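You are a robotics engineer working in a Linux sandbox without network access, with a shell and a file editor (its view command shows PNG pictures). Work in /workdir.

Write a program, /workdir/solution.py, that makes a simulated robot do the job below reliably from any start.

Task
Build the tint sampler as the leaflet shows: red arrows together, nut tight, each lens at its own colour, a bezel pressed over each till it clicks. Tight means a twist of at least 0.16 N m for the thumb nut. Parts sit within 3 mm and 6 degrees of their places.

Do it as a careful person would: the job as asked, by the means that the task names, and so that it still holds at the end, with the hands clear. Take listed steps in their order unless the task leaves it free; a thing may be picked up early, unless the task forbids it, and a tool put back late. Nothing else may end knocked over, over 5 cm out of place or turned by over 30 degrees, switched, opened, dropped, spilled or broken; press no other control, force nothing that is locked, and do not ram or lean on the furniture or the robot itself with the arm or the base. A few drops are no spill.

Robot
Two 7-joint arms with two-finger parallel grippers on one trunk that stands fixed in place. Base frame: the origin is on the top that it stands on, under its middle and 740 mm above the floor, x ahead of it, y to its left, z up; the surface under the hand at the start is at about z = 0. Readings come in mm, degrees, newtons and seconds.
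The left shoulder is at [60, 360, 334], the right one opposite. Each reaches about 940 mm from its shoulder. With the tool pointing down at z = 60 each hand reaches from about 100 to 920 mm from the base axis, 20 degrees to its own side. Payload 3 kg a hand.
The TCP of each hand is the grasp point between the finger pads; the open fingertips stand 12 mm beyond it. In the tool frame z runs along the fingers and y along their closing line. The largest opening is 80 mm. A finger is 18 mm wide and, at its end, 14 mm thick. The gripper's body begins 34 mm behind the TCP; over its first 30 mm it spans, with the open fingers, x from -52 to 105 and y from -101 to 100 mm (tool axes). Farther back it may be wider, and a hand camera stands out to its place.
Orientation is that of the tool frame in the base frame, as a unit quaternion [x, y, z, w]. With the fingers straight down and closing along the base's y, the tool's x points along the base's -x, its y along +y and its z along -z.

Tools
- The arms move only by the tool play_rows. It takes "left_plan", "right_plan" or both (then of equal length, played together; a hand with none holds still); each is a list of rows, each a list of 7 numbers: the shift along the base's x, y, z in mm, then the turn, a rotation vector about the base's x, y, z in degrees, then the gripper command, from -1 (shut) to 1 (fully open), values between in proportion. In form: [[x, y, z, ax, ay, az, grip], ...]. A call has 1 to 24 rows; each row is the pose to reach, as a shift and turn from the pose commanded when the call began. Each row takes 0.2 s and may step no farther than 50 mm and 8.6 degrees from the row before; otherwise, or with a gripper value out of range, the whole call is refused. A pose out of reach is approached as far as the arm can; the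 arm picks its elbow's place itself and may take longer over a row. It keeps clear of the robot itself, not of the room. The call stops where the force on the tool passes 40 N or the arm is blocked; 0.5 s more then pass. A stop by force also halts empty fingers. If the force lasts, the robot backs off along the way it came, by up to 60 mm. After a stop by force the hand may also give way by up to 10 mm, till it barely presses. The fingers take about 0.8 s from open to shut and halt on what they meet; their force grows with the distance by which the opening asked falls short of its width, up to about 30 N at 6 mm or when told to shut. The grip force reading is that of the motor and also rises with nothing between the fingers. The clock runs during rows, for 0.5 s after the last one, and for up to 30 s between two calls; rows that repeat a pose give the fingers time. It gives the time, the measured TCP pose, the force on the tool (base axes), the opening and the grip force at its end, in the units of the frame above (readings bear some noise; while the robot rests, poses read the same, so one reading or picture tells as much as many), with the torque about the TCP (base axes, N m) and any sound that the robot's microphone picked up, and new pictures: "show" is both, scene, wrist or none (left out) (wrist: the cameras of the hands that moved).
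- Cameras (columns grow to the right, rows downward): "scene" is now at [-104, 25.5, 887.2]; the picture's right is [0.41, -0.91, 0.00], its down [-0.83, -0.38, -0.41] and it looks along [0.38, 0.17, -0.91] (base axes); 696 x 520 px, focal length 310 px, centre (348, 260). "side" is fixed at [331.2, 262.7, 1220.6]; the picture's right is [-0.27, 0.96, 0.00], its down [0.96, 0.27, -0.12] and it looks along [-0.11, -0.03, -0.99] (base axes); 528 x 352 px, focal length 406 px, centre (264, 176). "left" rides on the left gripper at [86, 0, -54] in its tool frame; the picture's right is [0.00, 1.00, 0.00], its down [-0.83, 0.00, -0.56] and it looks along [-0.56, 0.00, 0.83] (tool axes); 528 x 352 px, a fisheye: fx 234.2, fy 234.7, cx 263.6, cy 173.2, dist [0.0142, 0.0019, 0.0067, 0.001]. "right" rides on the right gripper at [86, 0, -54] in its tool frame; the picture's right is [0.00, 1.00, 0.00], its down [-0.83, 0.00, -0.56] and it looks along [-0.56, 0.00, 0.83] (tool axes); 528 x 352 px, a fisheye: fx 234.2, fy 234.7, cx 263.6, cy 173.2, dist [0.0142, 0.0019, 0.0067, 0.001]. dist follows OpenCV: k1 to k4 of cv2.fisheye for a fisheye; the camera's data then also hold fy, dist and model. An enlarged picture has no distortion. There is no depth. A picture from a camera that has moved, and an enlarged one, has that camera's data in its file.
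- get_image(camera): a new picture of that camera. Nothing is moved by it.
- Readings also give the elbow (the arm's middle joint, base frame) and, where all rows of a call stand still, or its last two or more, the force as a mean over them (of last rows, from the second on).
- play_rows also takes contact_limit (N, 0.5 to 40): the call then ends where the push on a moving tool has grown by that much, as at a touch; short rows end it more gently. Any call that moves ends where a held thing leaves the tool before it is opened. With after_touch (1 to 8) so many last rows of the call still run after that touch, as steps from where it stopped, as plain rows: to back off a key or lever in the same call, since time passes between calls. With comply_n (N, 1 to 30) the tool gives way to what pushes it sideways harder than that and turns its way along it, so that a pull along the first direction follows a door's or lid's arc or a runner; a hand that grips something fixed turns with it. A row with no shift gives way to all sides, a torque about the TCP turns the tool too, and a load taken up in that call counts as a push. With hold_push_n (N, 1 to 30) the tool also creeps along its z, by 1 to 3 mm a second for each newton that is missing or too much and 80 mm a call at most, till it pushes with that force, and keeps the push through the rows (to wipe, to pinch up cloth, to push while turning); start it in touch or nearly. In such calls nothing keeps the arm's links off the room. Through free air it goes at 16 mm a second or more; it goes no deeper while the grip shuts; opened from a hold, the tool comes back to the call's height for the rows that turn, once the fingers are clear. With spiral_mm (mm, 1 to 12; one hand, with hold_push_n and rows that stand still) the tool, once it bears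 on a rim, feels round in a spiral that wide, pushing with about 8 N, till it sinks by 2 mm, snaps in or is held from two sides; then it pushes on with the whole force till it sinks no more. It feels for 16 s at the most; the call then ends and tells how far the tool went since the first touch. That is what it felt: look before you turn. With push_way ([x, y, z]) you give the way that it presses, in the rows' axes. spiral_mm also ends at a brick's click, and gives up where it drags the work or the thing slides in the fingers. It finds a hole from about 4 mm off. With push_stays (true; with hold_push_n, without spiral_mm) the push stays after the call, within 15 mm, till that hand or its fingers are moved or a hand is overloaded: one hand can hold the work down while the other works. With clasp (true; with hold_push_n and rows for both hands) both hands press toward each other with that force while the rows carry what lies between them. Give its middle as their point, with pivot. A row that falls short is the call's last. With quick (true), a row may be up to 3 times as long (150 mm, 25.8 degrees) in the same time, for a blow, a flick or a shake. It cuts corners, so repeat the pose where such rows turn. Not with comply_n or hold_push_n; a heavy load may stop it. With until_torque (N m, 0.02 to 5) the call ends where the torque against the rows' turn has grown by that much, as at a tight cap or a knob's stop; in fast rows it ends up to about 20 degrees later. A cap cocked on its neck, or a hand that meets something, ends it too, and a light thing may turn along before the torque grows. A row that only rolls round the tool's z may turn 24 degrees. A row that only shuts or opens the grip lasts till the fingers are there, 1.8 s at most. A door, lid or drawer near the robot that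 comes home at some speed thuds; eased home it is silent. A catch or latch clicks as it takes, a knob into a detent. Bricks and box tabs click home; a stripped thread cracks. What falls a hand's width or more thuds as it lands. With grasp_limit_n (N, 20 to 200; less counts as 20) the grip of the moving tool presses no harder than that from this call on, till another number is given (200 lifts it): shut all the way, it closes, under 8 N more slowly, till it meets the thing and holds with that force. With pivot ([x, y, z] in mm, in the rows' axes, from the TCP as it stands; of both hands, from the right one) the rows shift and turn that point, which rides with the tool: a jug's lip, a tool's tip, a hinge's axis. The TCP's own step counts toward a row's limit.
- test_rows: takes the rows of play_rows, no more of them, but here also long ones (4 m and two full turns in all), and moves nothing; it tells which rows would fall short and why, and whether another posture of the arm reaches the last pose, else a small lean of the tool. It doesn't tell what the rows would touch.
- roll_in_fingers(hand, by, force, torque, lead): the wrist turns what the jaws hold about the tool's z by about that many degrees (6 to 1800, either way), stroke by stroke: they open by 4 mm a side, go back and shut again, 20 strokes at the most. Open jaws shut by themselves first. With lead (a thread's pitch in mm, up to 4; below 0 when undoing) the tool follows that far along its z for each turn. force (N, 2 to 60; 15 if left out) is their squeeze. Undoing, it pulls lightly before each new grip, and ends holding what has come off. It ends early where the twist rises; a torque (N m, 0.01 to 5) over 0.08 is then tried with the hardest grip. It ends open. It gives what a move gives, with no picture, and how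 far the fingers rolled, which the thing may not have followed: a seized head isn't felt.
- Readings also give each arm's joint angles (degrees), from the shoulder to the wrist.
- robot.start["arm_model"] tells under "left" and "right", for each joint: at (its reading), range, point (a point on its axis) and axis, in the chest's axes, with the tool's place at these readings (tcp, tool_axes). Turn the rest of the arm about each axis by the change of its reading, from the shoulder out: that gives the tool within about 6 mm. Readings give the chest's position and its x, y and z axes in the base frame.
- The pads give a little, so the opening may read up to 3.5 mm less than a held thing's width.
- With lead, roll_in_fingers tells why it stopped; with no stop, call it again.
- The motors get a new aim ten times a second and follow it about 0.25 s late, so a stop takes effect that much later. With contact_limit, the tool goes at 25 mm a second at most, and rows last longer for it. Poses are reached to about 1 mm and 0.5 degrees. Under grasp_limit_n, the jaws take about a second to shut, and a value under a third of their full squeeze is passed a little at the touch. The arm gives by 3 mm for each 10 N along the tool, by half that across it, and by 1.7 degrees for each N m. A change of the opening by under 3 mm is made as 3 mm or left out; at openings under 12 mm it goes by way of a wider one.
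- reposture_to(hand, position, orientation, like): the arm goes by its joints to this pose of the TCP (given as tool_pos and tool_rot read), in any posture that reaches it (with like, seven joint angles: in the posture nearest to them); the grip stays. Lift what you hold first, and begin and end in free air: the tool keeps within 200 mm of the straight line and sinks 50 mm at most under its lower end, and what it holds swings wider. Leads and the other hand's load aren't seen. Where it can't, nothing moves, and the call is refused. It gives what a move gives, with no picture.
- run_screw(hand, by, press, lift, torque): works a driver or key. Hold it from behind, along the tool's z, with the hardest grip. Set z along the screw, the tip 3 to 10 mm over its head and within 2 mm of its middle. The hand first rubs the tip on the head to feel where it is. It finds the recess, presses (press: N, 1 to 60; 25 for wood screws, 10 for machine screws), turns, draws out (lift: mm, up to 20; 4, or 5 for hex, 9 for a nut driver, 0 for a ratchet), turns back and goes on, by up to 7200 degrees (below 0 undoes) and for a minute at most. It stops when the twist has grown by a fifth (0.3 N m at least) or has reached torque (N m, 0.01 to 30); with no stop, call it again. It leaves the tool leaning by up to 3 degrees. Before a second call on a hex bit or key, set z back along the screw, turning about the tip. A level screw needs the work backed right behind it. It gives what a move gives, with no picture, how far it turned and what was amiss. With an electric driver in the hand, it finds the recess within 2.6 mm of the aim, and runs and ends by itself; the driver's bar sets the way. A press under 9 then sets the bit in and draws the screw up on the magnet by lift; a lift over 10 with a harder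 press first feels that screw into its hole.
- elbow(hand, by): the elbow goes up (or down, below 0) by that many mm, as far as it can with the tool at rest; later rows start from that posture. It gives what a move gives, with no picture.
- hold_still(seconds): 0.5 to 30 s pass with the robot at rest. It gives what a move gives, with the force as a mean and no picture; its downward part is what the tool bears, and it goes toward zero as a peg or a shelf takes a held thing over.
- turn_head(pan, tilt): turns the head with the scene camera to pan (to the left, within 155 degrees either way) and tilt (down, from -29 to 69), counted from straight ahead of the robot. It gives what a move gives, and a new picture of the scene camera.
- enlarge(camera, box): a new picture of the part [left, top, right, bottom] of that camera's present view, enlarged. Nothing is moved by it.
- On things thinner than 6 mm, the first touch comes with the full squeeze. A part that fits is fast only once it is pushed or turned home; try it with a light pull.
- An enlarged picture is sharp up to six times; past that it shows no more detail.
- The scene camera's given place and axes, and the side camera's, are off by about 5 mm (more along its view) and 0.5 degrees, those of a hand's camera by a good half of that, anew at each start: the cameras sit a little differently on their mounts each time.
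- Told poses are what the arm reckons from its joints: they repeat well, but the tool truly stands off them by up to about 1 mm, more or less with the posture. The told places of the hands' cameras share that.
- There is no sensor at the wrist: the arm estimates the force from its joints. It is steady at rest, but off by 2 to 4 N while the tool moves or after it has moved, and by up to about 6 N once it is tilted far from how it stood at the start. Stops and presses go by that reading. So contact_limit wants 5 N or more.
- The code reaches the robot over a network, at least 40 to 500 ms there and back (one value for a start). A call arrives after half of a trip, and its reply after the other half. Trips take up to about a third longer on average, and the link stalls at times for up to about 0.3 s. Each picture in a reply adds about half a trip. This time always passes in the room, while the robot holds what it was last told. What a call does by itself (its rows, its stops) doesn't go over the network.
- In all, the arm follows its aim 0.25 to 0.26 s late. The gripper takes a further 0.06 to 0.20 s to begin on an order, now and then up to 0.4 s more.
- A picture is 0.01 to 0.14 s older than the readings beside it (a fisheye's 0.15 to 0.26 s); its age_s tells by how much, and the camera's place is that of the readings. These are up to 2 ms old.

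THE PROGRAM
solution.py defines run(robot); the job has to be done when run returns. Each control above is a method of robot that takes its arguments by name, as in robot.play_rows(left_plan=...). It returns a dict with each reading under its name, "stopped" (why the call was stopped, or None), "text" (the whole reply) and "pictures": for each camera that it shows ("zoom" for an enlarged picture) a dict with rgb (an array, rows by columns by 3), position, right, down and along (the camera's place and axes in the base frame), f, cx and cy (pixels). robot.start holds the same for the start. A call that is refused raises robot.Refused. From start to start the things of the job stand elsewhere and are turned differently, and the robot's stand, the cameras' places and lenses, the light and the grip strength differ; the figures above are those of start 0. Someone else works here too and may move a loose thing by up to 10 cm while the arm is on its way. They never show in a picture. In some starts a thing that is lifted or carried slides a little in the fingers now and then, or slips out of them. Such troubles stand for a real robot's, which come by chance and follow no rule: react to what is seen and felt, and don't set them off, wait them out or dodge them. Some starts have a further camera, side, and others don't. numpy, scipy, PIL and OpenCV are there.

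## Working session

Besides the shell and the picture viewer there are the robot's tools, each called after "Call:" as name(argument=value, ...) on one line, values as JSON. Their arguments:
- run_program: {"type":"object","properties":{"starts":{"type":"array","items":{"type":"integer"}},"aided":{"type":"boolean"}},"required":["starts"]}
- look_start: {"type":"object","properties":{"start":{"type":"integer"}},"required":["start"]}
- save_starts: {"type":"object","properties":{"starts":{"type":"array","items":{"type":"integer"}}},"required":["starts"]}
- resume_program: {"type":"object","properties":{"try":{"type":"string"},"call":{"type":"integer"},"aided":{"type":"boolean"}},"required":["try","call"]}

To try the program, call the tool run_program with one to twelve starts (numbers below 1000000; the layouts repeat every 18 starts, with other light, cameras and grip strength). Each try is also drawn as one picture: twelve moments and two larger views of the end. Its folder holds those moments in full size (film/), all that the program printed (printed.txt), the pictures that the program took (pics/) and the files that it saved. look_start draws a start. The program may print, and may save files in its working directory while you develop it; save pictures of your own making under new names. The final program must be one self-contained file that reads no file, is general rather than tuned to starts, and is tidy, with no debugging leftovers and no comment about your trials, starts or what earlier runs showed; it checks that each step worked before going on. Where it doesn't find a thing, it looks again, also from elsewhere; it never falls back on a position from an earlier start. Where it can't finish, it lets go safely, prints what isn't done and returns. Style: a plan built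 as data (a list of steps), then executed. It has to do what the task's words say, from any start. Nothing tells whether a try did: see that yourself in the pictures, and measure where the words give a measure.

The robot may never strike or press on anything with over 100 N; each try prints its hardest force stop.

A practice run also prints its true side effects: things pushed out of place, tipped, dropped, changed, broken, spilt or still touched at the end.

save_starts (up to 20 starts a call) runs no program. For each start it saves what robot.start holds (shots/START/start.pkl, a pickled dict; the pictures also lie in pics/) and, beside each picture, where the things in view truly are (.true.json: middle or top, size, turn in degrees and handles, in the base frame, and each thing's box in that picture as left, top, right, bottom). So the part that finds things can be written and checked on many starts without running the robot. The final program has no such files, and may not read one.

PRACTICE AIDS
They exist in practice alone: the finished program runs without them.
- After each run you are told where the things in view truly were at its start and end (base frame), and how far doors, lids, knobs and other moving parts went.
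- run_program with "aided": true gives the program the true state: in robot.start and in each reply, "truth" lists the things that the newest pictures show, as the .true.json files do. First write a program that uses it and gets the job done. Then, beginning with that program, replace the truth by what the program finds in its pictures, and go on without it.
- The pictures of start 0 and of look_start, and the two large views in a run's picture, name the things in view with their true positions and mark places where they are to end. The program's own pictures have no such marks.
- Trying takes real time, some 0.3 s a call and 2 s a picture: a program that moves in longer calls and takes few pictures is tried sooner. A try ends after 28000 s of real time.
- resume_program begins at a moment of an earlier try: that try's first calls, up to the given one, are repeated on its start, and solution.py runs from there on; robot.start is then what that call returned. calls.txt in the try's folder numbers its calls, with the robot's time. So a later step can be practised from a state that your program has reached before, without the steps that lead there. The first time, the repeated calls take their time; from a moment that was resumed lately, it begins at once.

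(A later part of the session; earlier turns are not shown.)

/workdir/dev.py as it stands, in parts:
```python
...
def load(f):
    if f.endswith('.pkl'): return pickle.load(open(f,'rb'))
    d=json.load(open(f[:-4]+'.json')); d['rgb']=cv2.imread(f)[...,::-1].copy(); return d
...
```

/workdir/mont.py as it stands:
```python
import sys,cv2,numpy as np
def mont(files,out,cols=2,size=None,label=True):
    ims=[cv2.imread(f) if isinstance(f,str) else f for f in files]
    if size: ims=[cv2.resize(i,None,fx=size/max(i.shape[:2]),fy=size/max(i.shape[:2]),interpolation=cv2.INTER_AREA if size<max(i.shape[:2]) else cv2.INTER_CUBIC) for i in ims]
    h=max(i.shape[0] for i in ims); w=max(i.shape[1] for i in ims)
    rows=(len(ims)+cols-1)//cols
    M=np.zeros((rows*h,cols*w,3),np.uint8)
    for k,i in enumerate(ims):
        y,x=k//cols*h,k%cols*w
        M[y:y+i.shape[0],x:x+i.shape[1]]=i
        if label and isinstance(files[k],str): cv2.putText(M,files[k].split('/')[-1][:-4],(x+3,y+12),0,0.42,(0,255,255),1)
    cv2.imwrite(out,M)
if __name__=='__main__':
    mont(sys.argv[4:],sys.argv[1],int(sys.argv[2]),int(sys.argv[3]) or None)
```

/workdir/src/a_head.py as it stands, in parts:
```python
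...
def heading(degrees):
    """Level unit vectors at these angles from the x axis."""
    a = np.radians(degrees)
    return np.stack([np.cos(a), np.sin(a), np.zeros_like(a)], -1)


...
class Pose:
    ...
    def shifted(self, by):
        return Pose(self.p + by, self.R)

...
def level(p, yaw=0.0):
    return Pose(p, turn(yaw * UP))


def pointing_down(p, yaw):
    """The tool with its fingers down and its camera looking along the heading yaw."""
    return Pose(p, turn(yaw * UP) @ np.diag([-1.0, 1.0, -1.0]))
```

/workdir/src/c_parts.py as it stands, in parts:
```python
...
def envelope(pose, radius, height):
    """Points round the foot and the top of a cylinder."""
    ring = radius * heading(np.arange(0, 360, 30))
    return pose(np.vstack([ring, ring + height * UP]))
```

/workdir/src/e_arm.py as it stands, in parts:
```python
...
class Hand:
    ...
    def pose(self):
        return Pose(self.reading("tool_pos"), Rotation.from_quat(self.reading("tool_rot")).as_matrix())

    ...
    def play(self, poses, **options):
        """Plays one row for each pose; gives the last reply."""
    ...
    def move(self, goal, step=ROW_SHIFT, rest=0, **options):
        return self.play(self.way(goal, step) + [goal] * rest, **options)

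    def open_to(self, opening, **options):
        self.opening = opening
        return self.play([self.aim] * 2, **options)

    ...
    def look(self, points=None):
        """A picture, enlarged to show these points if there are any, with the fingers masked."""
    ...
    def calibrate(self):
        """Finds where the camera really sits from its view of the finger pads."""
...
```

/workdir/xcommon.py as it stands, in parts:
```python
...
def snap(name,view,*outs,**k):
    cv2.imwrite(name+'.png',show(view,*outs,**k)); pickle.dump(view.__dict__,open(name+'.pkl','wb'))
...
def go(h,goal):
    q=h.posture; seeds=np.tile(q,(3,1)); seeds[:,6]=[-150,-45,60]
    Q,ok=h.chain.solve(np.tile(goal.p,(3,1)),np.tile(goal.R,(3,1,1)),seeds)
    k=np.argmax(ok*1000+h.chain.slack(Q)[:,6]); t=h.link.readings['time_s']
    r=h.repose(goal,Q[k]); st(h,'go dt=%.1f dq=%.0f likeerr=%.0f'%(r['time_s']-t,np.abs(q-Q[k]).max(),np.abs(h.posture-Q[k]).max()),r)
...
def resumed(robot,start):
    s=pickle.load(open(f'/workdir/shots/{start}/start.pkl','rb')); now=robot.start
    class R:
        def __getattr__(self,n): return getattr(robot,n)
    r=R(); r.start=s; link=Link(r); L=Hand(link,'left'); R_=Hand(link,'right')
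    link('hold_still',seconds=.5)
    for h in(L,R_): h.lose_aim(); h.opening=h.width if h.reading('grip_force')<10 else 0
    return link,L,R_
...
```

```bash
cd /workdir; ls; ls runs; wc -l src/*.py *.py; cat src/a_head.py src/b_view.py
```

```text
__pycache__
dev.py
m1.pkl
m1.py
m2.py
m3.py
m4.py
m5.py
m6.py
meas.py
mont.py
pics
runs
shots
solution.py
src
start0
v
xcommon.py
xl.py
002_start2
003_start2
003_start9
004_start2
005_start2
006_start2
007_start2
   85 src/a_head.py
  169 src/b_view.py
   67 src/c_parts.py
  195 src/e_arm.py
   15 dev.py
   27 m1.py
   49 m2.py
   32 m3.py
   38 m4.py
   31 m5.py
   13 m6.py
   38 meas.py
   14 mont.py
   19 solution.py
   32 xcommon.py
   56 xl.py
  880 total
"""Builds the tint sampler: wheel on the foot, thumb nut tight, eight lenses, eight bezels.

Lengths are in mm and angles in degrees, in the base frame unless a name says otherwise.
"""
from collections import namedtuple

import cv2
import numpy as np
from scipy.ndimage import gaussian_filter1d, map_coordinates, maximum_filter
from scipy.optimize import linear_sum_assignment
from scipy.spatial.transform import Rotation

# ---------------------------------------------------------------- poses

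UP = np.array([0.0, 0.0, 1.0])


def turn(vector):
    """The rotation matrix of a rotation vector."""
    return Rotation.from_rotvec(np.array(vector, float), degrees=True).as_matrix()


def turn_of(matrix):
    return Rotation.from_matrix(matrix).as_rotvec(degrees=True)


def heading(degrees):
    """Level unit vectors at these angles from the x axis."""
    a = np.radians(degrees)
    return np.stack([np.cos(a), np.sin(a), np.zeros_like(a)], -1)


def bearing(vector):
    return np.degrees(np.arctan2(vector[..., 1], vector[..., 0]))


def wrap(degrees):
    return (degrees + 180.0) % 360.0 - 180.0


def apart(a, b):
    """The level distance between points."""
    return np.linalg.norm((np.asarray(a) - b)[..., :2], axis=-1)


class Pose:
    """A frame: its origin p and its axes as the columns of R."""

    def __init__(self, p, R=np.eye(3)):
        self.p, self.R = np.array(p, float), np.array(R, float)

    def __matmul__(self, other):
        return Pose(self(other.p), self.R @ other.R)

    def __call__(self, points):
        return np.asarray(points, float) @ self.R.T + self.p

    def inverse(self):
        return Pose(-self.p @ self.R, self.R.T)

    def shifted(self, by):
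        return Pose(self.p + by, self.R)

    def turned(self, by, about=None):
        about = self.p if about is None else about
        return Pose(about + turn(by) @ (self.p - about), turn(by) @ self.R)

    @property
    def yaw(self):
        return float(bearing(self.R[:, 0]))

    @property
    def tilt(self):
        return float(np.degrees(np.arccos(min(1.0, abs(self.R[2, 2])))))


def level(p, yaw=0.0):
    return Pose(p, turn(yaw * UP))


def pointing_down(p, yaw):
    """The tool with its fingers down and its camera looking along the heading yaw."""
    return Pose(p, turn(yaw * UP) @ np.diag([-1.0, 1.0, -1.0]))


# ---------------------------------------------------------------- pictures

Outline = namedtuple("Outline", "points tangents")
Fit = namedtuple("Fit", "pose support")


def circle(x, y, z, radius, step=2.0):
    angles = np.linspace(0, 360, int(np.clip(2 * np.pi * radius / step, 24, 180)), endpoint=False)
    return Outline([x, y, z] + radius * heading(angles), heading(angles + 90))


def line(start, end, count=10):
    way = np.subtract(end, start)
    return Outline(np.linspace(start, end, count + 2)[1:-1], np.tile(way / np.linalg.norm(way), (count, 1)))


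def joined(outlines):
    return Outline(*(np.vstack(arrays) for arrays in zip(*outlines)))


def in_sight(outline, eye, tubes):
    """The part of an outline that upright tubes (x, y, inner and outer radius, foot, top) don't hide."""
    points = outline.points
    slope = (eye - points)[:, :2] / (eye - points)[:, 2:]
    seen = np.ones(len(points), bool)
    for x, y, inner, outer, foot, top in tubes:
        start = points[:, :2] - [x, y]
        low, high = np.maximum(foot - points[:, 2], 0.3), top - points[:, 2]
        nearest = np.clip(-(start * slope).sum(1) / ((slope ** 2).sum(1) + 1e-9), low, high)
        radii = [np.linalg.norm(start + slope * rise[:, None], axis=1) for rise in (low, high, nearest)]
        seen &= (high < low) | (np.max(radii, 0) < inner) | (np.min(radii, 0) > outer)
    return Outline(points[seen], outline.tangents[seen])


def told_camera(picture):
    axes = np.column_stack([picture["right"], picture["down"], picture["along"]])
    return Pose(picture["position"], Rotation.from_matrix(axes).as_matrix())


class View:
    """A picture with its camera, and a mask of the pixels that are worth looking at."""

    def __init__(self, picture, camera=None):
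        self.rgb = np.asarray(picture["rgb"], np.float32)
        self.tones = np.log(self.rgb + 16)
        self.camera = camera or told_camera(picture)
        self.focal = np.array([picture["f"], picture.get("fy", picture["f"])])
        self.centre = np.array([picture["cx"], picture["cy"]])
        self.fisheye = picture.get("dist")
        self.size = np.array(self.rgb.shape[1::-1])
        self.open = np.ones(self.rgb.shape[:2], np.uint8)
        if self.fisheye is not None:
            rows, columns = np.indices(self.open.shape)
            self.open[np.hypot(columns - self.centre[0], rows - self.centre[1]) > 1.08 * self.focal[0]] = 0

    def project(self, points):
        local = (np.asarray(points, float) - self.camera.p) @ self.camera.R
        if self.fisheye is None:
            return local[..., :2] / np.maximum(local[..., 2:], 1.0) * self.focal + self.centre
        off = np.linalg.norm(local[..., :2], axis=-1, keepdims=True) + 1e-9
        angle = np.arctan2(off, local[..., 2:])
        bent = angle * np.polyval([*self.fisheye[::-1], 1.0], angle ** 2)
        return local[..., :2] / off * bent * self.focal + self.centre

    def scale(self, points):
        """Pixels for each mm at these points."""
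        return self.focal[0] / np.linalg.norm(np.asarray(points) - self.camera.p, axis=-1)

    def hide(self, points):
        """Masks the convex body with these corners."""
        hull = cv2.convexHull(np.clip(self.project(points), -8000, 8000).astype(np.int32))
        cv2.fillConvexPoly(self.open, hull, 0)

    def shows(self, pixels):
        inside = ((pixels > 3) & (pixels < self.size - 3)).all(-1)
        at = np.clip(pixels, 0, self.size - 1).astype(int)
        return inside & (self.open[at[..., 1], at[..., 0]] > 0)

    @staticmethod
    def sample(image, pixels):
        at = [pixels[..., 1] - 0.5, pixels[..., 0] - 0.5]
        return np.stack([map_coordinates(image[..., k], at, order=1, mode="nearest") for k in range(3)], -1)

    def colours(self, points):
        """The colours at those of the points that are in the picture."""
        pixels = self.project(points)
        return self.sample(self.rgb, pixels[self.shows(pixels)])

    def trace(self, outline):
        """An outline in the picture: its pixels and their normals."""
        pixels = self.project(outline.points)
        along = self.project(outline.points + 0.1 * outline.tangents) - pixels
        along /= np.linalg.norm(along, axis=1, keepdims=True) + 1e-12
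        return pixels, along[:, ::-1] * [1, -1]

    def edges(self, pixels, normals, reach):
        """The clearest edge within reach (pixels) across each point: its pixel and its strength."""
        steps = np.arange(-np.ceil(reach.max()) - 2, np.ceil(reach.max()) + 2.1, 0.5)
        across = pixels[:, None] + steps[:, None] * normals[:, None]
        along = normals[:, None, ::-1] * [1, -1]
        profiles = np.mean([self.sample(self.tones, across + k * along) for k in (-2.4, -1.2, 0, 1.2, 2.4)], 0)
        slope = np.linalg.norm(gaussian_filter1d(profiles, 1.8, axis=1, order=1, mode="nearest"), axis=2)
        before, here, after = slope[:, :-2], slope[:, 1:-1], slope[:, 2:]
        off = steps[1:-1] / reach[:, None]
        merit = np.sqrt(here) * (here >= before) * (here > after) * (np.abs(off) <= 1) * (1 - 0.5 * off ** 2)
        rows, best = np.arange(len(pixels)), merit.argmax(1)
        before, here, after = before[rows, best], here[rows, best], after[rows, best]
        shift = steps[1:-1][best] + 0.25 * (before - after) / np.minimum(before - 2 * here + after, -1e-9)
        found = merit[rows, best] > 0
        return pixels + (shift * found)[:, None] * normals, here * found

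    def fit(self, outline, guess, spread, reaches, start=None):
        """Moves a pose till its outline lies on the picture's edges.

        spread holds the expected errors of the guess: three shifts and three turns in its own axes.
        The support is the share of the visible outline that has an edge right on it.
        """
        def moved(change):
            return guess @ Pose(change[:3], turn(change[3:]))

        offset = guess.inverse() @ (start or guess)
        change, support = np.r_[offset.p, turn_of(offset.R)], 0.0
        for reach in reaches:
            pose = moved(change)
            pixels, normals = self.trace(Outline(pose(outline.points), outline.tangents @ pose.R.T))
            scale = self.scale(pose(outline.points))
            width = np.maximum(reach * scale, 1.5)
            seen = self.shows(pixels + normals * width[:, None]) & self.shows(pixels - normals * width[:, None])
            if seen.sum() < 12:
                return Fit(guess, 0.0)
            points, normals, width = outline.points[seen], normals[seen], width[seen]
            edges, strength = self.edges(pixels[seen], normals, width)
            trust = np.clip((strength - 0.006) / 0.02, 0, 1)

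            def misses(change):
                return ((self.project(moved(change)(points)) - edges) * normals).sum(1)

            for _ in range(4):
                miss = misses(change)
                slopes = np.column_stack([(misses(change + 0.01 * e) - miss) / 0.01 for e in np.eye(6)])
                weight = 0.25 * trust / (1 + (miss / (0.3 * width)) ** 2) ** 2
                stiffness = np.diag(1 / np.square(spread))
                change = change - np.linalg.solve(slopes.T @ (slopes * weight[:, None]) + stiffness,
                                                  slopes.T @ (miss * weight) + stiffness @ change)
            support = np.mean((trust > 0.2) & (np.abs(misses(change)) < 0.8))
        return Fit(moved(change), float(support))

    def slide(self, outline, guess, reach, step):
        """The pose, shifted in its own plane by up to reach, whose outline runs along most edges."""
        thin = slice(None, None, max(1, len(outline.points) // 150))
        points = guess(outline.points[thin])
        normals = self.trace(Outline(points, outline.tangents[thin] @ guess.R.T))[1]
        field = edge_field(self.tones, max(1.0, 0.5 * step * self.scale(guess.p)))
        grid = np.arange(-reach, reach + 0.01, step)
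        shifts = np.stack(np.meshgrid(grid, grid, [0.0]), -1).reshape(-1, 3) @ guess.R.T
        pixels = self.project(points + shifts[:, None])
        at = np.clip(pixels, 0, self.size - 1).astype(int)
        facing = (normals[:, 0] - 1j * normals[:, 1]) ** 2
        scores = ((field[at[..., 1], at[..., 0]] * facing).real * self.shows(pixels)).sum(1)
        return guess.shifted(shifts[scores.argmax()])


def edge_field(tones, blur):
    """Edge directions as complex numbers of doubled angle: size 1 on a clear edge, 0 on a plain face."""
    smooth = cv2.GaussianBlur(tones, (0, 0), blur)
    slope = (cv2.Sobel(smooth, cv2.CV_32F, 1, 0) + 1j * cv2.Sobel(smooth, cv2.CV_32F, 0, 1)) * blur / 8
    return (slope ** 2).sum(2) / ((np.abs(slope) ** 2).sum(2) + 0.04 ** 2)
```

```bash
cd /workdir; cat src/c_parts.py src/e_arm.py; cat dev.py xcommon.py solution.py
```

```text
# ---------------------------------------------------------------- the parts
# Each part's frame stands in the middle of its underside; the x axis points at the red arrow.

FOOT_RADIUS, FOOT_TOP, STUD_TOP, PITCH = 126.0, 22.0, 58.0, 1.25
WHEEL_RADIUS, PLATE, RIM_TOP, HUB_RADIUS, HUB_TOP = 113.0, 4.0, 8.0, 16.5, 24.0
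NUT_RADIUS, NUT_HEIGHT = 14.9, 15.0
LENS_RADIUS, LENS_EDGE, PEG_TOP = 20.0, 4.5, 20.0
BEZEL_RADIUS, BEZEL_HOLE, BEZEL_WALL, BEZEL_TOP = 26.5, 17.4, 8.25, 9.0
POCKET_ANGLES = 22.5 + 45.0 * np.arange(8)
POCKETS = 80.0 * heading(POCKET_ANGLES) + PLATE * UP
DOTS = 32.0 * heading(POCKET_ANGLES) + PLATE * UP

Shape = namedtuple("Shape", "outline tubes radius height")


def pocket_tubes(x, y):
    return [(x, y, 17.3, 23.0, 0.0, PLATE), (x, y, 20.45, 23.0, PLATE, RIM_TOP)]


def pocket_edges(x, y):
    return [circle(x, y, z, radius, 4.0) for z, radius in
            ((0.0, 17.3), (PLATE, 17.3), (RIM_TOP, 20.45), (RIM_TOP, 23.0))]


def wheel_shape(filled=(), nut=False):
    """The wheel, without the edges of the pockets that hold something."""
    edges = [circle(*dot, 7.6) for dot in DOTS] + [circle(0, 0, z, WHEEL_RADIUS, 4.0) for z in (0.0, PLATE)]
    tubes = [(0, 0, -1, HUB_RADIUS, PLATE, HUB_TOP + NUT_HEIGHT * nut), (0, 0, 104, WHEEL_RADIUS, 0.0, PLATE)]
    for index, (x, y, _) in enumerate(POCKETS):
        if index in filled:
            tubes.append((x, y, -1, BEZEL_RADIUS, PLATE, PLATE + BEZEL_TOP))
        else:
            tubes += pocket_tubes(x, y)
            edges += pocket_edges(x, y)
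    return Shape(joined(edges), tubes, WHEEL_RADIUS, PLATE)


def foot_shape():
    edges = [circle(0, 0, z, FOOT_RADIUS, 4.0) for z in (0.0, FOOT_TOP)]
    return Shape(joined(edges), [(0, 0, -1, FOOT_RADIUS, 0.0, FOOT_TOP)], FOOT_RADIUS, FOOT_TOP)


def ring_shape(radius, wall, hole=None, top=None, lip=None):
    edges = [circle(0, 0, z, radius, 1.0) for z in (0.0, wall)]
    edges += [circle(0, 0, z, hole, 1.0) for z in (top, lip) if z is not None]
    return Shape(joined(edges), [(0, 0, hole or -1, radius, 0.0, wall)], radius, wall)


SHAPES = {
    "foot": foot_shape(),
    "wheel": wheel_shape(),
    "nut": ring_shape(NUT_RADIUS, NUT_HEIGHT, 4.3, NUT_HEIGHT),
    "lens": ring_shape(LENS_RADIUS, LENS_EDGE),
    "bezel": ring_shape(BEZEL_RADIUS, BEZEL_WALL, BEZEL_HOLE, BEZEL_TOP, 5.7),
}


def visible(shape, pose, view):
    return in_sight(shape.outline, pose.inverse()(view.camera.p), shape.tubes)


def envelope(pose, radius, height):
    """Points round the foot and the top of a cylinder."""
    ring = radius * heading(np.arange(0, 360, 30))
    return pose(np.vstack([ring, ring + height * UP]))


# ---------------------------------------------------------------- the arms

TIP = 12.0  # from the grasp point to the fingertips
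ROW_SHIFT, ROW_TURN, ROWS = 45.0, 8.0, 24
FULL_OPENING = 80.0


def spin(axis, degrees):
    """Rotation matrices about one axis by each of the angles."""
    cross = np.cross(np.eye(3), axis)
    a = np.radians(degrees)[:, None, None]
    return np.eye(3) + np.sin(a) * cross + (1 - np.cos(a)) * (cross @ cross)


class Chain:
    """An arm's kinematics, for many postures at once."""

    def __init__(self, model, chest):
        self.zero, self.range = np.array(model["at"]), np.array(model["range"])
        self.points = chest(model["point"])
        self.axes = np.array(model["axis"]) @ chest.R.T
        self.axes /= np.linalg.norm(self.axes, axis=1, keepdims=True)
        self.tool = chest @ Pose(model["tcp"], Rotation.from_matrix(np.transpose(model["tool_axes"])).as_matrix())
        self.shoulder = self.points[0]

    def forward(self, postures):
        """The joints' points and axes, and the tool's place and axes."""
        R, p = np.tile(np.eye(3), (len(postures), 1, 1)), np.zeros((len(postures), 3))
        points, axes = [], []
        for point, axis, change in zip(self.points, self.axes, (postures - self.zero).T):
            points.append(R @ point + p)
            axes.append(R @ axis)
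            R = R @ spin(axis, change)
            p = points[-1] - R @ point
        return np.stack(points, 1), np.stack(axes, 1), R @ self.tool.p + p, R @ self.tool.R

    def slack(self, postures):
        """How far each joint is from its nearer end."""
        return np.minimum(postures - self.range[:, 0], self.range[:, 1] - postures)

    def solve(self, places, turns, postures, rounds=40):
        """Postures near the given ones that put the tool at these poses, and which of them do."""
        postures = np.array(postures, float)
        for remaining in range(rounds, -1, -1):
            points, axes, p, R = self.forward(postures)
            miss = np.hstack([(places - p) / 300, Rotation.from_matrix(turns @ R.transpose(0, 2, 1)).as_rotvec()])
            if not remaining:
                break
            J = np.concatenate([np.cross(axes, p[:, None] - points) / 300, axes], 2).transpose(0, 2, 1)
            inward = np.sign(self.range.mean(1) - postures)
            ease = 0.004 * inward * np.maximum(0, 15 - self.slack(postures)) * (remaining > 6)
            gram = J @ J.transpose(0, 2, 1) + 0.001 * np.eye(6)
            step = ease + (J.transpose(0, 2, 1) @ np.linalg.solve(gram, miss[..., None] - J @ ease[..., None]))[..., 0]
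            step /= np.maximum(1, np.abs(step).max(1, keepdims=True) / 0.35)
            postures = np.clip(postures + np.degrees(step), self.range[:, 0] + 1.5, self.range[:, 1] - 1.5)
        return postures, np.linalg.norm(miss, axis=1) < 0.002


class Link:
    """The line to the robot; it keeps the newest readings."""

    def __init__(self, robot):
        self.robot, self.readings = robot, robot.start

    def __call__(self, control, **arguments):
        reply = getattr(self.robot, control)(**arguments)
        if "left_tool_pos" in reply:
            self.readings = reply
        return reply


def pad_edges(opening):
    """The edges of the black finger pads that the hand's camera sees, in the tool's frame."""
    edges = []
    for side in (-1, 1):
        inner, outer, seam = side * (opening / 2 + np.array([2.2, 7.5, 9.33]))
        edges += [line([x, inner, z], [x, outer, z]) for x, z in ((8.64, 8.5), (8.64, -6.55), (-8.64, -6.55))]
        edges.append(line([8.64, seam, -6], [8.64, seam, 8], 20))
    return joined(edges)


def box(xs, ys, zs):
    return np.array([[x, y, z] for x in xs for y in ys for z in zs], float)


class Hand:
    """One arm with its gripper and its camera."""

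    def __init__(self, link, name):
        self.link, self.name = link, name
        start = link.robot.start
        self.chain = Chain(start["arm_model"][name], Pose(start["chest position"], np.transpose(start["chest axes"])))
        self.lens = start["pictures"][name]
        self.told_mount = self.pose.inverse() @ told_camera(self.lens)
        self.mount = self.told_mount
        self.aim, self.aim_doubt = self.pose, 0.2
        self.opening = FULL_OPENING

    def reading(self, name):
        return np.array(self.link.readings[f"{self.name}_{name}"], float)

    @property
    def pose(self):
        return Pose(self.reading("tool_pos"), Rotation.from_quat(self.reading("tool_rot")).as_matrix())

    @property
    def posture(self):
        return self.reading("joint angles")

    @property
    def width(self):
        return float(self.reading("width"))

    def lose_aim(self):
        """After a stop the commanded pose is known only from the measured one."""
        self.aim, self.aim_doubt = self.pose, 1.0

    def rows(self, poses):
        grip = float(np.clip(2 * self.opening / FULL_OPENING - 1, -1, 1))
        return [[*map(float, pose.p - self.aim.p), *map(float, turn_of(pose.R @ self.aim.R.T)), grip]
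                for pose in poses]

    def play(self, poses, **options):
        """Plays one row for each pose; gives the last reply."""
        for first in range(0, len(poses), ROWS):
            part = poses[first:first + ROWS]
            reply = self.link("play_rows", **{f"{self.name}_plan": self.rows(part)}, **options)
            if reply["stopped"] or "hold_push_n" in options:
                self.lose_aim()
                break
            self.aim = part[-1]
        return reply

    def way(self, goal, step=ROW_SHIFT, start=None):
        """The poses along the straight way to a goal."""
        start = start or self.aim
        shift, twist = goal.p - start.p, turn_of(goal.R @ start.R.T)
        count = int(np.ceil(max(np.linalg.norm(shift) / step, np.linalg.norm(twist) / ROW_TURN, 1)))
        return [start.shifted(shift * k / count).turned(twist * k / count) for k in range(1, count + 1)]

    def move(self, goal, step=ROW_SHIFT, rest=0, **options):
        return self.play(self.way(goal, step) + [goal] * rest, **options)

    def open_to(self, opening, **options):
        self.opening = opening
        return self.play([self.aim] * 2, **options)

    def repose(self, goal, posture):
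        reply = self.link("reposture_to", hand=self.name, position=goal.p.tolist(), like=np.asarray(posture).tolist(),
                          orientation=Rotation.from_matrix(goal.R).as_quat().tolist())
        self.aim, self.aim_doubt = goal, 0.0
        return reply

    def look(self, points=None):
        """A picture, enlarged to show these points if there are any, with the fingers masked."""
        if points is None:
            picture = self.link("get_image", camera=self.name)["pictures"][self.name]
        else:
            picture = enlarged(self.link, self.name, View(self.lens, self.pose @ self.mount), points)
        view = View(picture)
        view.tool = view.camera @ self.told_mount.inverse()
        view.camera = view.tool @ self.mount
        for side in (-1, 1):
            pad = side * (self.width / 2 + np.array([-0.5, 15.0]))
            view.hide(view.tool(box((-9.5, 9.5), pad, (-7, 10))))
            view.hide(view.tool(np.vstack([box((-10, 10), pad + side * 6, (-6,)),
                                           box((-11, 11), pad + side * 14, (-24,)),
                                           box((-11, 11), pad + side * np.array([-1, 14]), (-36,))])))
        for y in range(-100, 100, 20):
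            view.hide(view.tool(box((0, 34), (y, y + 21), (-33, -50))))
        return view

    def calibrate(self):
        """Finds where the camera really sits from its view of the finger pads."""
        pads = pad_edges(self.width)
        view = self.look(self.pose(box((-12, 12), np.array([-1, 1]) * (self.width / 2 + 16), (-12, 16))))
        view.open[:] = 1
        fits = [view.fit(pads, view.tool, [3, 3, 3, 0.3, 0.3, 0.3], [2, 1, 0.5, 0.3], view.tool.shifted(view.tool.R @ shift))
                for shift in box((-3, 0, 3), (-3, 0, 3), (-3, 0, 3))]
        best = max(fits, key=lambda fit: fit.support)
        if best.support > 0.6:
            self.mount = best.pose.inverse() @ view.camera
        return best.support


def enlarged(link, camera, whole, points):
    """An enlarged picture of that part of a camera's whole view where the points are."""
    pixels = np.clip(whole.project(points), 0, whole.size)
    middle = (pixels.min(0) + pixels.max(0)) / 2
    half = np.minimum(max(np.ptp(pixels, axis=0).max() / 2, whole.size[0] / 12), whole.size / 2)
    middle = np.clip(middle, half, whole.size - half)
    corners = [int(v) for v in (*(middle - half), *(middle + half))]
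    return link("enlarge", camera=camera, box=corners)["pictures"]["zoom"]


import pickle, json, glob, os
from mont import mont
for _f in sorted(glob.glob('/workdir/src/[a-y]_*.py')): exec(compile(open(_f).read(),_f,'exec'))
def load(f):
    if f.endswith('.pkl'): return pickle.load(open(f,'rb'))
    d=json.load(open(f[:-4]+'.json')); d['rgb']=cv2.imread(f)[...,::-1].copy(); return d
def show(view,*outs,k=1,gam=.7,mask=False):
    im=((view.rgb[...,::-1]/255.)**gam*255).astype(np.uint8)
    if mask: im[view.open==0]//=2
    im=cv2.resize(im,None,fx=k,fy=k,interpolation=cv2.INTER_CUBIC)
    for P,col in zip(outs,[(0,255,255),(255,255,0),(0,0,255),(255,0,255)]*9):
        for u in view.project(P):
            if np.all(np.abs(u)<5000): cv2.circle(im,tuple(np.round((u*k-.5)*16).astype(int)),8,col,-1,cv2.LINE_AA,4)
    return im
np.set_printoptions(precision=2,suppress=True,linewidth=160)
import sys; sys.path.insert(0,'/workdir')
from dev import *
def snap(name,view,*outs,**k):
    cv2.imwrite(name+'.png',show(view,*outs,**k)); pickle.dump(view.__dict__,open(name+'.pkl','wb'))
def lv(f):
    v=View.__new__(View); v.__dict__=pickle.load(open(f,'rb')); return v
def go(h,goal):
    q=h.posture; seeds=np.tile(q,(3,1)); seeds[:,6]=[-150,-45,60]
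    Q,ok=h.chain.solve(np.tile(goal.p,(3,1)),np.tile(goal.R,(3,1,1)),seeds)
    k=np.argmax(ok*1000+h.chain.slack(Q)[:,6]); t=h.link.readings['time_s']
    r=h.repose(goal,Q[k]); st(h,'go dt=%.1f dq=%.0f likeerr=%.0f'%(r['time_s']-t,np.abs(q-Q[k]).max(),np.abs(h.posture-Q[k]).max()),r)
def st(h,tag,r=None):
    extra={k:v for k,v in (r or {}).items() if not k.startswith(('left_','right_','chest','head','left joints','right joints')) and k not in('text','pictures','time_s','truth') and v is not None}
    print(tag,'t',h.link.readings['time_s'],'at',h.pose.p,'e',h.pose.p-h.aim.p,'F',h.reading('wrist_force'),'Tz',h.reading('wrist_torque')[2],'w',h.width,extra or '')
def pf(tag,f): print(tag,f.pose.p,'yaw %.2f'%f.pose.yaw,'tilt',f.pose.R[:2,2]*57.3,'sup %.2f'%f.support)
def fitp(view,shape,guess,spread,slide=0,reaches=(2,1,.6,.4),name=None):
    o=visible(shape,guess,view); start=view.slide(o,guess,slide,1.) if slide else guess
    o=visible(shape,start,view)
    f=view.fit(o,start,spread,reaches)
    if name: pf(name,f); snap(name,view,f.pose(o.points),mask=True)
    return f
def resumed(robot,start):
    s=pickle.load(open(f'/workdir/shots/{start}/start.pkl','rb')); now=robot.start
    class R:
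        def __getattr__(self,n): return getattr(robot,n)
    r=R(); r.start=s; link=Link(r); L=Hand(link,'left'); R_=Hand(link,'right')
    link('hold_still',seconds=.5)
    for h in(L,R_): h.lose_aim(); h.opening=h.width if h.reading('grip_force')<10 else 0
    return link,L,R_
def st(h,tag,r=None):
    r=r or {}; extra={k:v for k,v in r.items() if not k.startswith(('left','right','chest','head','stopped','stops so')) and k not in('text','pictures','time_s','truth') and v is not None}
    print(tag,'t',h.link.readings['time_s'],'at',h.pose.p,'e',h.pose.p-h.aim.p,'F',h.reading('wrist_force'),'Tz',h.reading('wrist_torque')[2],'w',h.width,extra or '',(r.get('stopped') or '')[:75])
exec(open('/workdir/xcommon.py').read())
def run(robot):
    link,L,R=resumed(robot,2)
    print(list(robot.start)[:40]); print(L.posture)
    L.aim=pointing_down(L.pose.p,-30)
    def roll(by,lead,step=24,**k):
        n=int(np.ceil(abs(by)/step)); a=L.aim
        return L.play([a.turned(UP*by*i/n).shifted(UP*lead*by*i/n/360) for i in range(1,n+1)],**k)
    total=0
    for s in range(12):
        room=L.posture[6]+200
        for part in ((room/3,)*3 if s<2 else (room,)):
            y=L.pose.yaw; j=L.posture[6]
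            r=roll(-part,1.25,**({} if s<1 else dict(until_torque=.25))); total+=j-L.posture[6]; st(L,f'cw {total:.0f}',r); 
            if s<2: print(L.posture)
            if r['stopped']: break
        if r['stopped'] and s>3: break
        L.open_to(40); L.aim=Pose(L.aim.p,pointing_down([0,0,0],L.aim.yaw+180).R); roll(110-L.posture[6],0); st(L,'back'); L.open_to(0); st(L,'shut')
    snap('n',L.look(envelope(L.pose.shifted(-20*UP),40,15)))
```

View /workdir/start0/pics/000_scene.png

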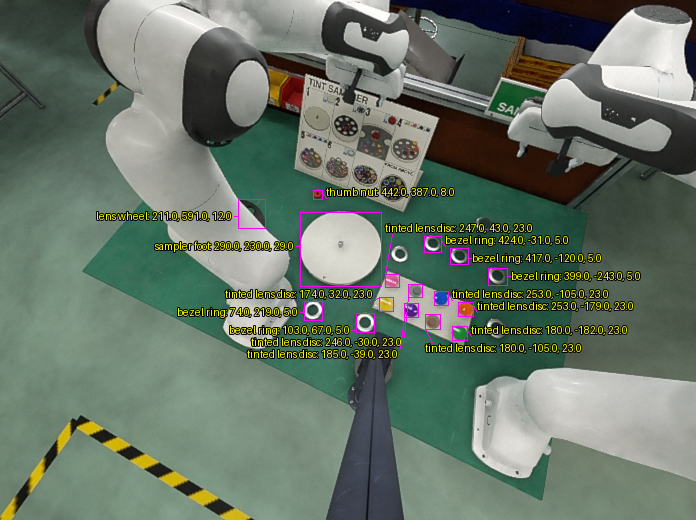

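```bash
cd /workdir; ls shots/2 shots/2/pics runs/007_start2 runs/007_start2/pics; cat runs/007_start2/calls.txt | tail -8 | cut -c1-250; tail -5 runs/007_start2/printed.txt; python3 -c "
import json
for t in json.load(open('shots/2/pics/000_scene.true.json')) if isinstance(json.load(open('shots/2/pics/000_scene.true.json')),list) else json.load(open('shots/2/pics/000_scene.true.json')).items(): print(t)
"; cat m5.py m6.py
```

```text
runs/007_start2:
calls.txt
film
film.png
n.pkl
n.png
pics
printed.txt
solution.py

runs/007_start2/pics:
100_zoom.json
100_zoom.png

shots/2:
pics
start.pkl

shots/2/pics:
000_left.json
000_left.png
000_left.true.json
000_right.json
000_right.png
000_right.true.json
000_scene.json
000_scene.png
000_scene.true.json
000_side.json
000_side.png
000_side.true.json
69 132.9 s play_rows
70 134.4 s play_rows
71 139.0 s play_rows
72 140.8 s play_rows
73 144.2 s play_rows
74 145.8 s play_rows
75 148.8 s play_rows
76 149.1 s enlarge
shut t 134.4 at [339.7 179.7  64.6] e [-0.3   0.1   0.29] F [-1.7 -1.1  0.2] Tz 0.19 w 28.9  
cw 1941 t 139.0 at [339.5 179.5  63.4] e [-0.5  -0.1   0.16] F [-1.8 -3.   0.1] Tz 0.29 w 28.9  
back t 144.2 at [340.3 180.5  63.4] e [0.3  0.9  0.16] F [ 0.5  0.5 -0.2] Tz 0.14 w 39.8  
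shut t 145.8 at [339.5 179.6  63.6] e [-0.5   0.    0.36] F [-3.  -1.8 -0.6] Tz 0.19 w 28.9  
cw 2117 t 148.8 at [339.8 179.4  62.7] e [0. 0. 0.] F [-0.7 -0.5 -0.2] Tz 0.08 w 28.9  stopped in row 9 (left hand): the torque grew by the amount asked; the comm
('time_s', 0.0)
('things', [{'name': 'sampler foot', 'centre': [340.0, 180.0, 29.0], 'size': [252.0, 252.0, 57.0], 'yaw': -90.0, 'tilt': 0, 'foot_top_z': [0.0, 57.0], 'box': [281, 208, 368, 286]}, {'name': 'lens wheel', 'centre': [403.0, 507.0, 12.0], 'size': [226.0, 226.0, 24.0], 'yaw': 179.0, 'tilt': 0, 'foot_top_z': [0.0, 24.0], 'box': [192, 180, 265, 241]}, {'name': 'tinted lens disc', 'centre': [300.0, -85.0, 23.0], 'size': [40.0, 40.0, 6.0], 'yaw': -90.0, 'tilt': 0, 'foot_top_z': [20.0, 26.0], 'box': [406, 267, 420, 281]}, {'name': 'tinted lens disc', 'centre': [227.0, -151.0, 23.0], 'size': [40.0, 40.0, 6.0], 'yaw': -88.0, 'tilt': 0, 'foot_top_z': [20.0, 26.0], 'box': [426, 296, 441, 311]}, {'name': 'tinted lens disc', 'centre': [301.0, -226.0, 23.0], 'size': [40.0, 40.0, 6.0], 'yaw': -88.0, 'tilt': 0, 'foot_top_z': [20.0, 26.0], 'box': [456, 277, 471, 291]}, {'name': 'tinted lens disc', 'centre': [238.0, -11.0, 23.0], 'size': [40.0, 40.0, 6.0], 'yaw': -113.0, 'tilt': 0, 'foot_top_z': [20.0, 26.0], 'box': [375, 282, 390, 296]}, {'name': 'tinted lens disc', 'centre': [227.0, -228.0, 23.0], 'size': [40.0, 40.0, 6.0], 'yaw': -94.0, 'tilt': 0, 'foot_top_z': [20.0, 26.0], 'box': [455, 302, 470, 317]}, {'name': 'tinted lens disc', 'centre': [296.0, -158.0, 23.0], 'size': [40.0, 40.0, 6.0], 'yaw': -81.0, 'tilt': 0, 'foot_top_z': [20.0, 26.0], 'box': [431, 274, 446, 288]}, {'name': 'tinted lens disc', 'centre': [230.0, -85.0, 23.0], 'size': [40.0, 40.0, 6.0], 'yaw': -99.0, 'tilt': 0, 'foot_top_z': [20.0, 26.0], 'box': [402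, 290, 417, 305]}, {'name': 'tinted lens disc', 'centre': [300.0, -15.0, 23.0], 'size': [40.0, 40.0, 6.0], 'yaw': -90.0, 'tilt': 0, 'foot_top_z': [20.0, 26.0], 'box': [381, 262, 395, 276]}, {'name': 'thumb nut', 'centre': [455.0, 336.0, 8.0], 'size': [30.0, 30.0, 15.0], 'yaw': -85.0, 'tilt': 0, 'foot_top_z': [0.0, 15.0], 'box': [281, 199, 291, 209]}, {'name': 'bezel ring', 'centre': [399.0, 6.0, 5.0], 'size': [53.0, 53.0, 9.0], 'yaw': -5.0, 'tilt': 0, 'foot_top_z': [0.0, 9.0], 'box': [377, 232, 395, 249]}, {'name': 'bezel ring', 'centre': [129.0, 68.0, 5.0], 'size': [53.0, 53.0, 9.0], 'yaw': -114.0, 'tilt': 0, 'foot_top_z': [0.0, 9.0], 'box': [336, 313, 356, 333]}, {'name': 'bezel ring', 'centre': [401.0, -324.0, 5.0], 'size': [53.0, 53.0, 9.0], 'yaw': 94.0, 'tilt': 0, 'foot_top_z': [0.0, 9.0], 'box': [488, 253, 508, 271]}, {'name': 'bezel ring', 'centre': [399.0, -107.0, 5.0], 'size': [53.0, 53.0, 9.0], 'yaw': 165.0, 'tilt': 0, 'foot_top_z': [0.0, 9.0], 'box': [415, 240, 433, 257]}, {'name': 'bezel ring', 'centre': [490.0, -15.0, 5.0], 'size': [53.0, 53.0, 9.0], 'yaw': 155.0, 'tilt': 0, 'foot_top_z': [0.0, 9.0], 'box': [389, 209, 407, 225]}])
exec(open('/workdir/xcommon.py').read())
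src=open('m4.py').read()
from scipy.optimize import least_squares
D='runs/006_start2/'
def C(x,y,z,r,n=60): a=np.linspace(0,360,n,endpoint=False); return Outline([x,y,z]+r*heading(a),heading(a+90))
def shape_fit(views,poses,model,g,reaches,sg,sx=(.3,.3,.3,1,1,.1)):
    g=np.array(g,float); g0=g.copy(); x=np.zeros((len(views),6)); mv=lambda ps,xi: ps@Pose(xi[:3],turn(xi[3:]))
    for reach in reaches:
        obs=[]
        for v,ps,xi in zip(views,poses,x):
            o,tubes=model(g); pp=mv(ps,xi); eye=pp.inverse()(v.camera.p); idx=in_sight(Outline(o.points,np.arange(len(o.points))),eye,tubes).tangents
            P=pp(o.points[idx]); U,N=v.trace(Outline(P,o.tangents[idx]@pp.R.T)); E,s=v.edges(U,N,np.maximum(1.5,reach*v.scale(P))); ok=(s>.012)&v.shows(U)
            obs.append((idx[ok],E[ok],N[ok]))
        def res(q):
            o=model(q[:len(g)])[0]; X=q[len(g):].reshape(-1,6)
            return np.concatenate([((v.project(mv(ps,xi)(o.points[i]))-E)*N).sum(1) for v,ps,xi,(i,E,N) in zip(views,poses,X,obs)]+[(q[:len(g)]-g0)/sg*.5,(X*sx).ravel()])
        r=least_squares(res,np.r_[g,x.ravel()],loss='cauchy',f_scale=.5,max_nfev=12); g=r.x[:len(g)]; x=r.x[len(g):].reshape(-1,6)
    print('g',g,np.median(np.abs(r.fun))); 
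    for ps,xi in zip(poses,x): print('   ',mv(ps,xi).p,xi[3:])
    return [show(v,mv(ps,xi)(in_sight(model(g)[0],mv(ps,xi).inverse()(v.camera.p),model(g)[1]).points)) for v,ps,xi in zip(views,poses,x)]
def wm(g):
    rd,rdot,zd,R,rh,ri,ro,zr,rw,hub,zh=g; E=[C(0,0,4,rw,150),C(0,0,0,rw,150),C(0,0,zh,hub)]; T=[(0,0,-1,hub,4,zh),(0,0,106,rw,0,4)]
    for h in heading(POCKET_ANGLES):
        x,y=R*h[:2]; E+=[C(*(rd*h[:2]),zd,rdot,24),C(x,y,0,rh,30),C(x,y,4,rh,30),C(x,y,zr,ri,30),C(x,y,zr,ro,30)]; T+=[(x,y,rh,ro,0,4),(x,y,ri,ro,4,zr)]
    return joined(E),T
if __name__=='__main__':
    vs=[lv(D+n+'.pkl') for n in('wheel0','wheel1','wheel2','wheel4','wheel5')]
    ps=[level([403.9,510,0],88.9),level([404.1,509.4,0],88.9),level([340.1,181.4,74],179.5),level([340.2,181.9,22],179.9),level([339.8,180.6,22],179.3)]
    ims=shape_fit(vs,ps,wm,[32.2,7.7,4.1,80.6,17.4,20.6,23.2,8,113.5,16.5,24],[3,2,1.2,.8,.5,.4],np.array([1,1,1,1,1,1,1,1,3,1,1.]))
    ims2=shape_fit([lv(D+'nut0.pkl'),lv(D+'nut1.pkl')],[level([455.8,335,-.5]),level([340,182.6,92.6])],lambda g:(joined([C(0,0,g[1],g[0]),C(0,0,15,g[0]),C(0,0,15,g[2])]),[(0,0,-1,g[0],g[1],15)]),[14.9,5,4.2],[2,1,.5],np.array([.1,1,1]))
    mont([ims[1],ims[3],ims2[0]],'v/a.png',3)
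src=open('m5.py').read(); exec(src[:src.index("if __name__")])
vs=[lv(D+n+'.pkl') for n in('wheel0','wheel1','wheel2','wheel4','wheel5')]
ps=[level([403.9,510,0],88.9),level([404.1,509.4,0],88.9),level([340.1,181.4,74],179.5),level([340.2,181.9,22],179.9),level([339.8,180.6,22],179.3)]
simple=Shape(joined([circle(*d,7.65) for d in DOTS]+[circle(0,0,4,113,4)]),[(0,0,-1,16.5,4,24)],113,4)
ps=[v.fit(visible(simple,p,v),p,[3,3,3,.3,.3,1],[3,2,1,.5,.3]) for v,p in zip(vs,ps)]
for f in ps: pf('s',f)
ps=[f.pose for f in ps]
ims=shape_fit(vs,ps,wm,[32,7.65,4.05,80,17.3,20.45,23,8,113,16.5,24],[.7,.6,.5,.4],np.array([1,1,1,.001,1,1,1,1,1,1,1.]))
ims2=shape_fit([lv(D+'nut0.pkl')],[level([455.8,335,-.5])],lambda g:(joined([C(0,0,g[1],g[0]),C(0,0,15,g[0]),C(0,0,15,g[2])]),[(0,0,-1,g[0],g[1],15)]),[14.9,6,4.1],[.6,.5,.4],np.array([.01,1,1]))
mont([ims[1],ims[4],ims2[0]],'v/a.png',3)
for r in(125,125.5,126):
  for n in('footR','footL'):
    v=lv(D+n+'.pkl'); s=Shape(circle(0,0,22,r,4),[],r,22); pf(f'{n} {r}',v.fit(s.outline,level([340,180,0]),[3,3,3,.3,.3,.1],[4,2,1,.5]))
```

```bash
cd /workdir; cat > solution.py <<'EOF'
exec(open('/workdir/xcommon.py').read())
def run(robot):
    link,L,R=resumed(robot,2)
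    L.aim=pointing_down(L.pose.p,L.pose.yaw+180)
    L.open_to(50); L.move(L.aim.shifted(UP*120),rest=2)
    print('cal',L.calibrate())
    W=level([340,180,22],180)
    for i,yaw in enumerate((0,90,180,270)):
        go(L,pointing_down([340,180,0]-40*heading(yaw)*-1+UP*190,yaw)); L.play([L.aim]*2)
        snap(f'w{i}',L.look(envelope(W,120,10)))
    P=W(POCKETS[3])
    for i,yaw in enumerate((0,90,180,270)):
        go(L,pointing_down(P+UP*70,yaw)); L.move(pointing_down(P+UP*45,yaw),rest=2)
        snap(f'p{i}',L.look(envelope(level(P),34,5)))
        L.move(pointing_down(P+UP*70,yaw))
    L.move(L.aim.shifted(UP*200))
    go(L,pointing_down([150,720,330],70))
    go(R,pointing_down([340,180,150],45)); R.open_to(50); print('cal',R.calibrate())
    for i,yaw in enumerate((0,90,180,270)):
        go(R,pointing_down(P+UP*70,yaw)); R.move(pointing_down(P+UP*45,yaw),rest=2)
        snap(f'q{i}',R.look(envelope(level(P),34,5)))
        R.move(pointing_down(P+UP*70,yaw))
    pickle.dump((L.mount.__dict__,R.mount.__dict__),open('mounts.pkl','wb'))
EOF
```

```text
(no output)
```

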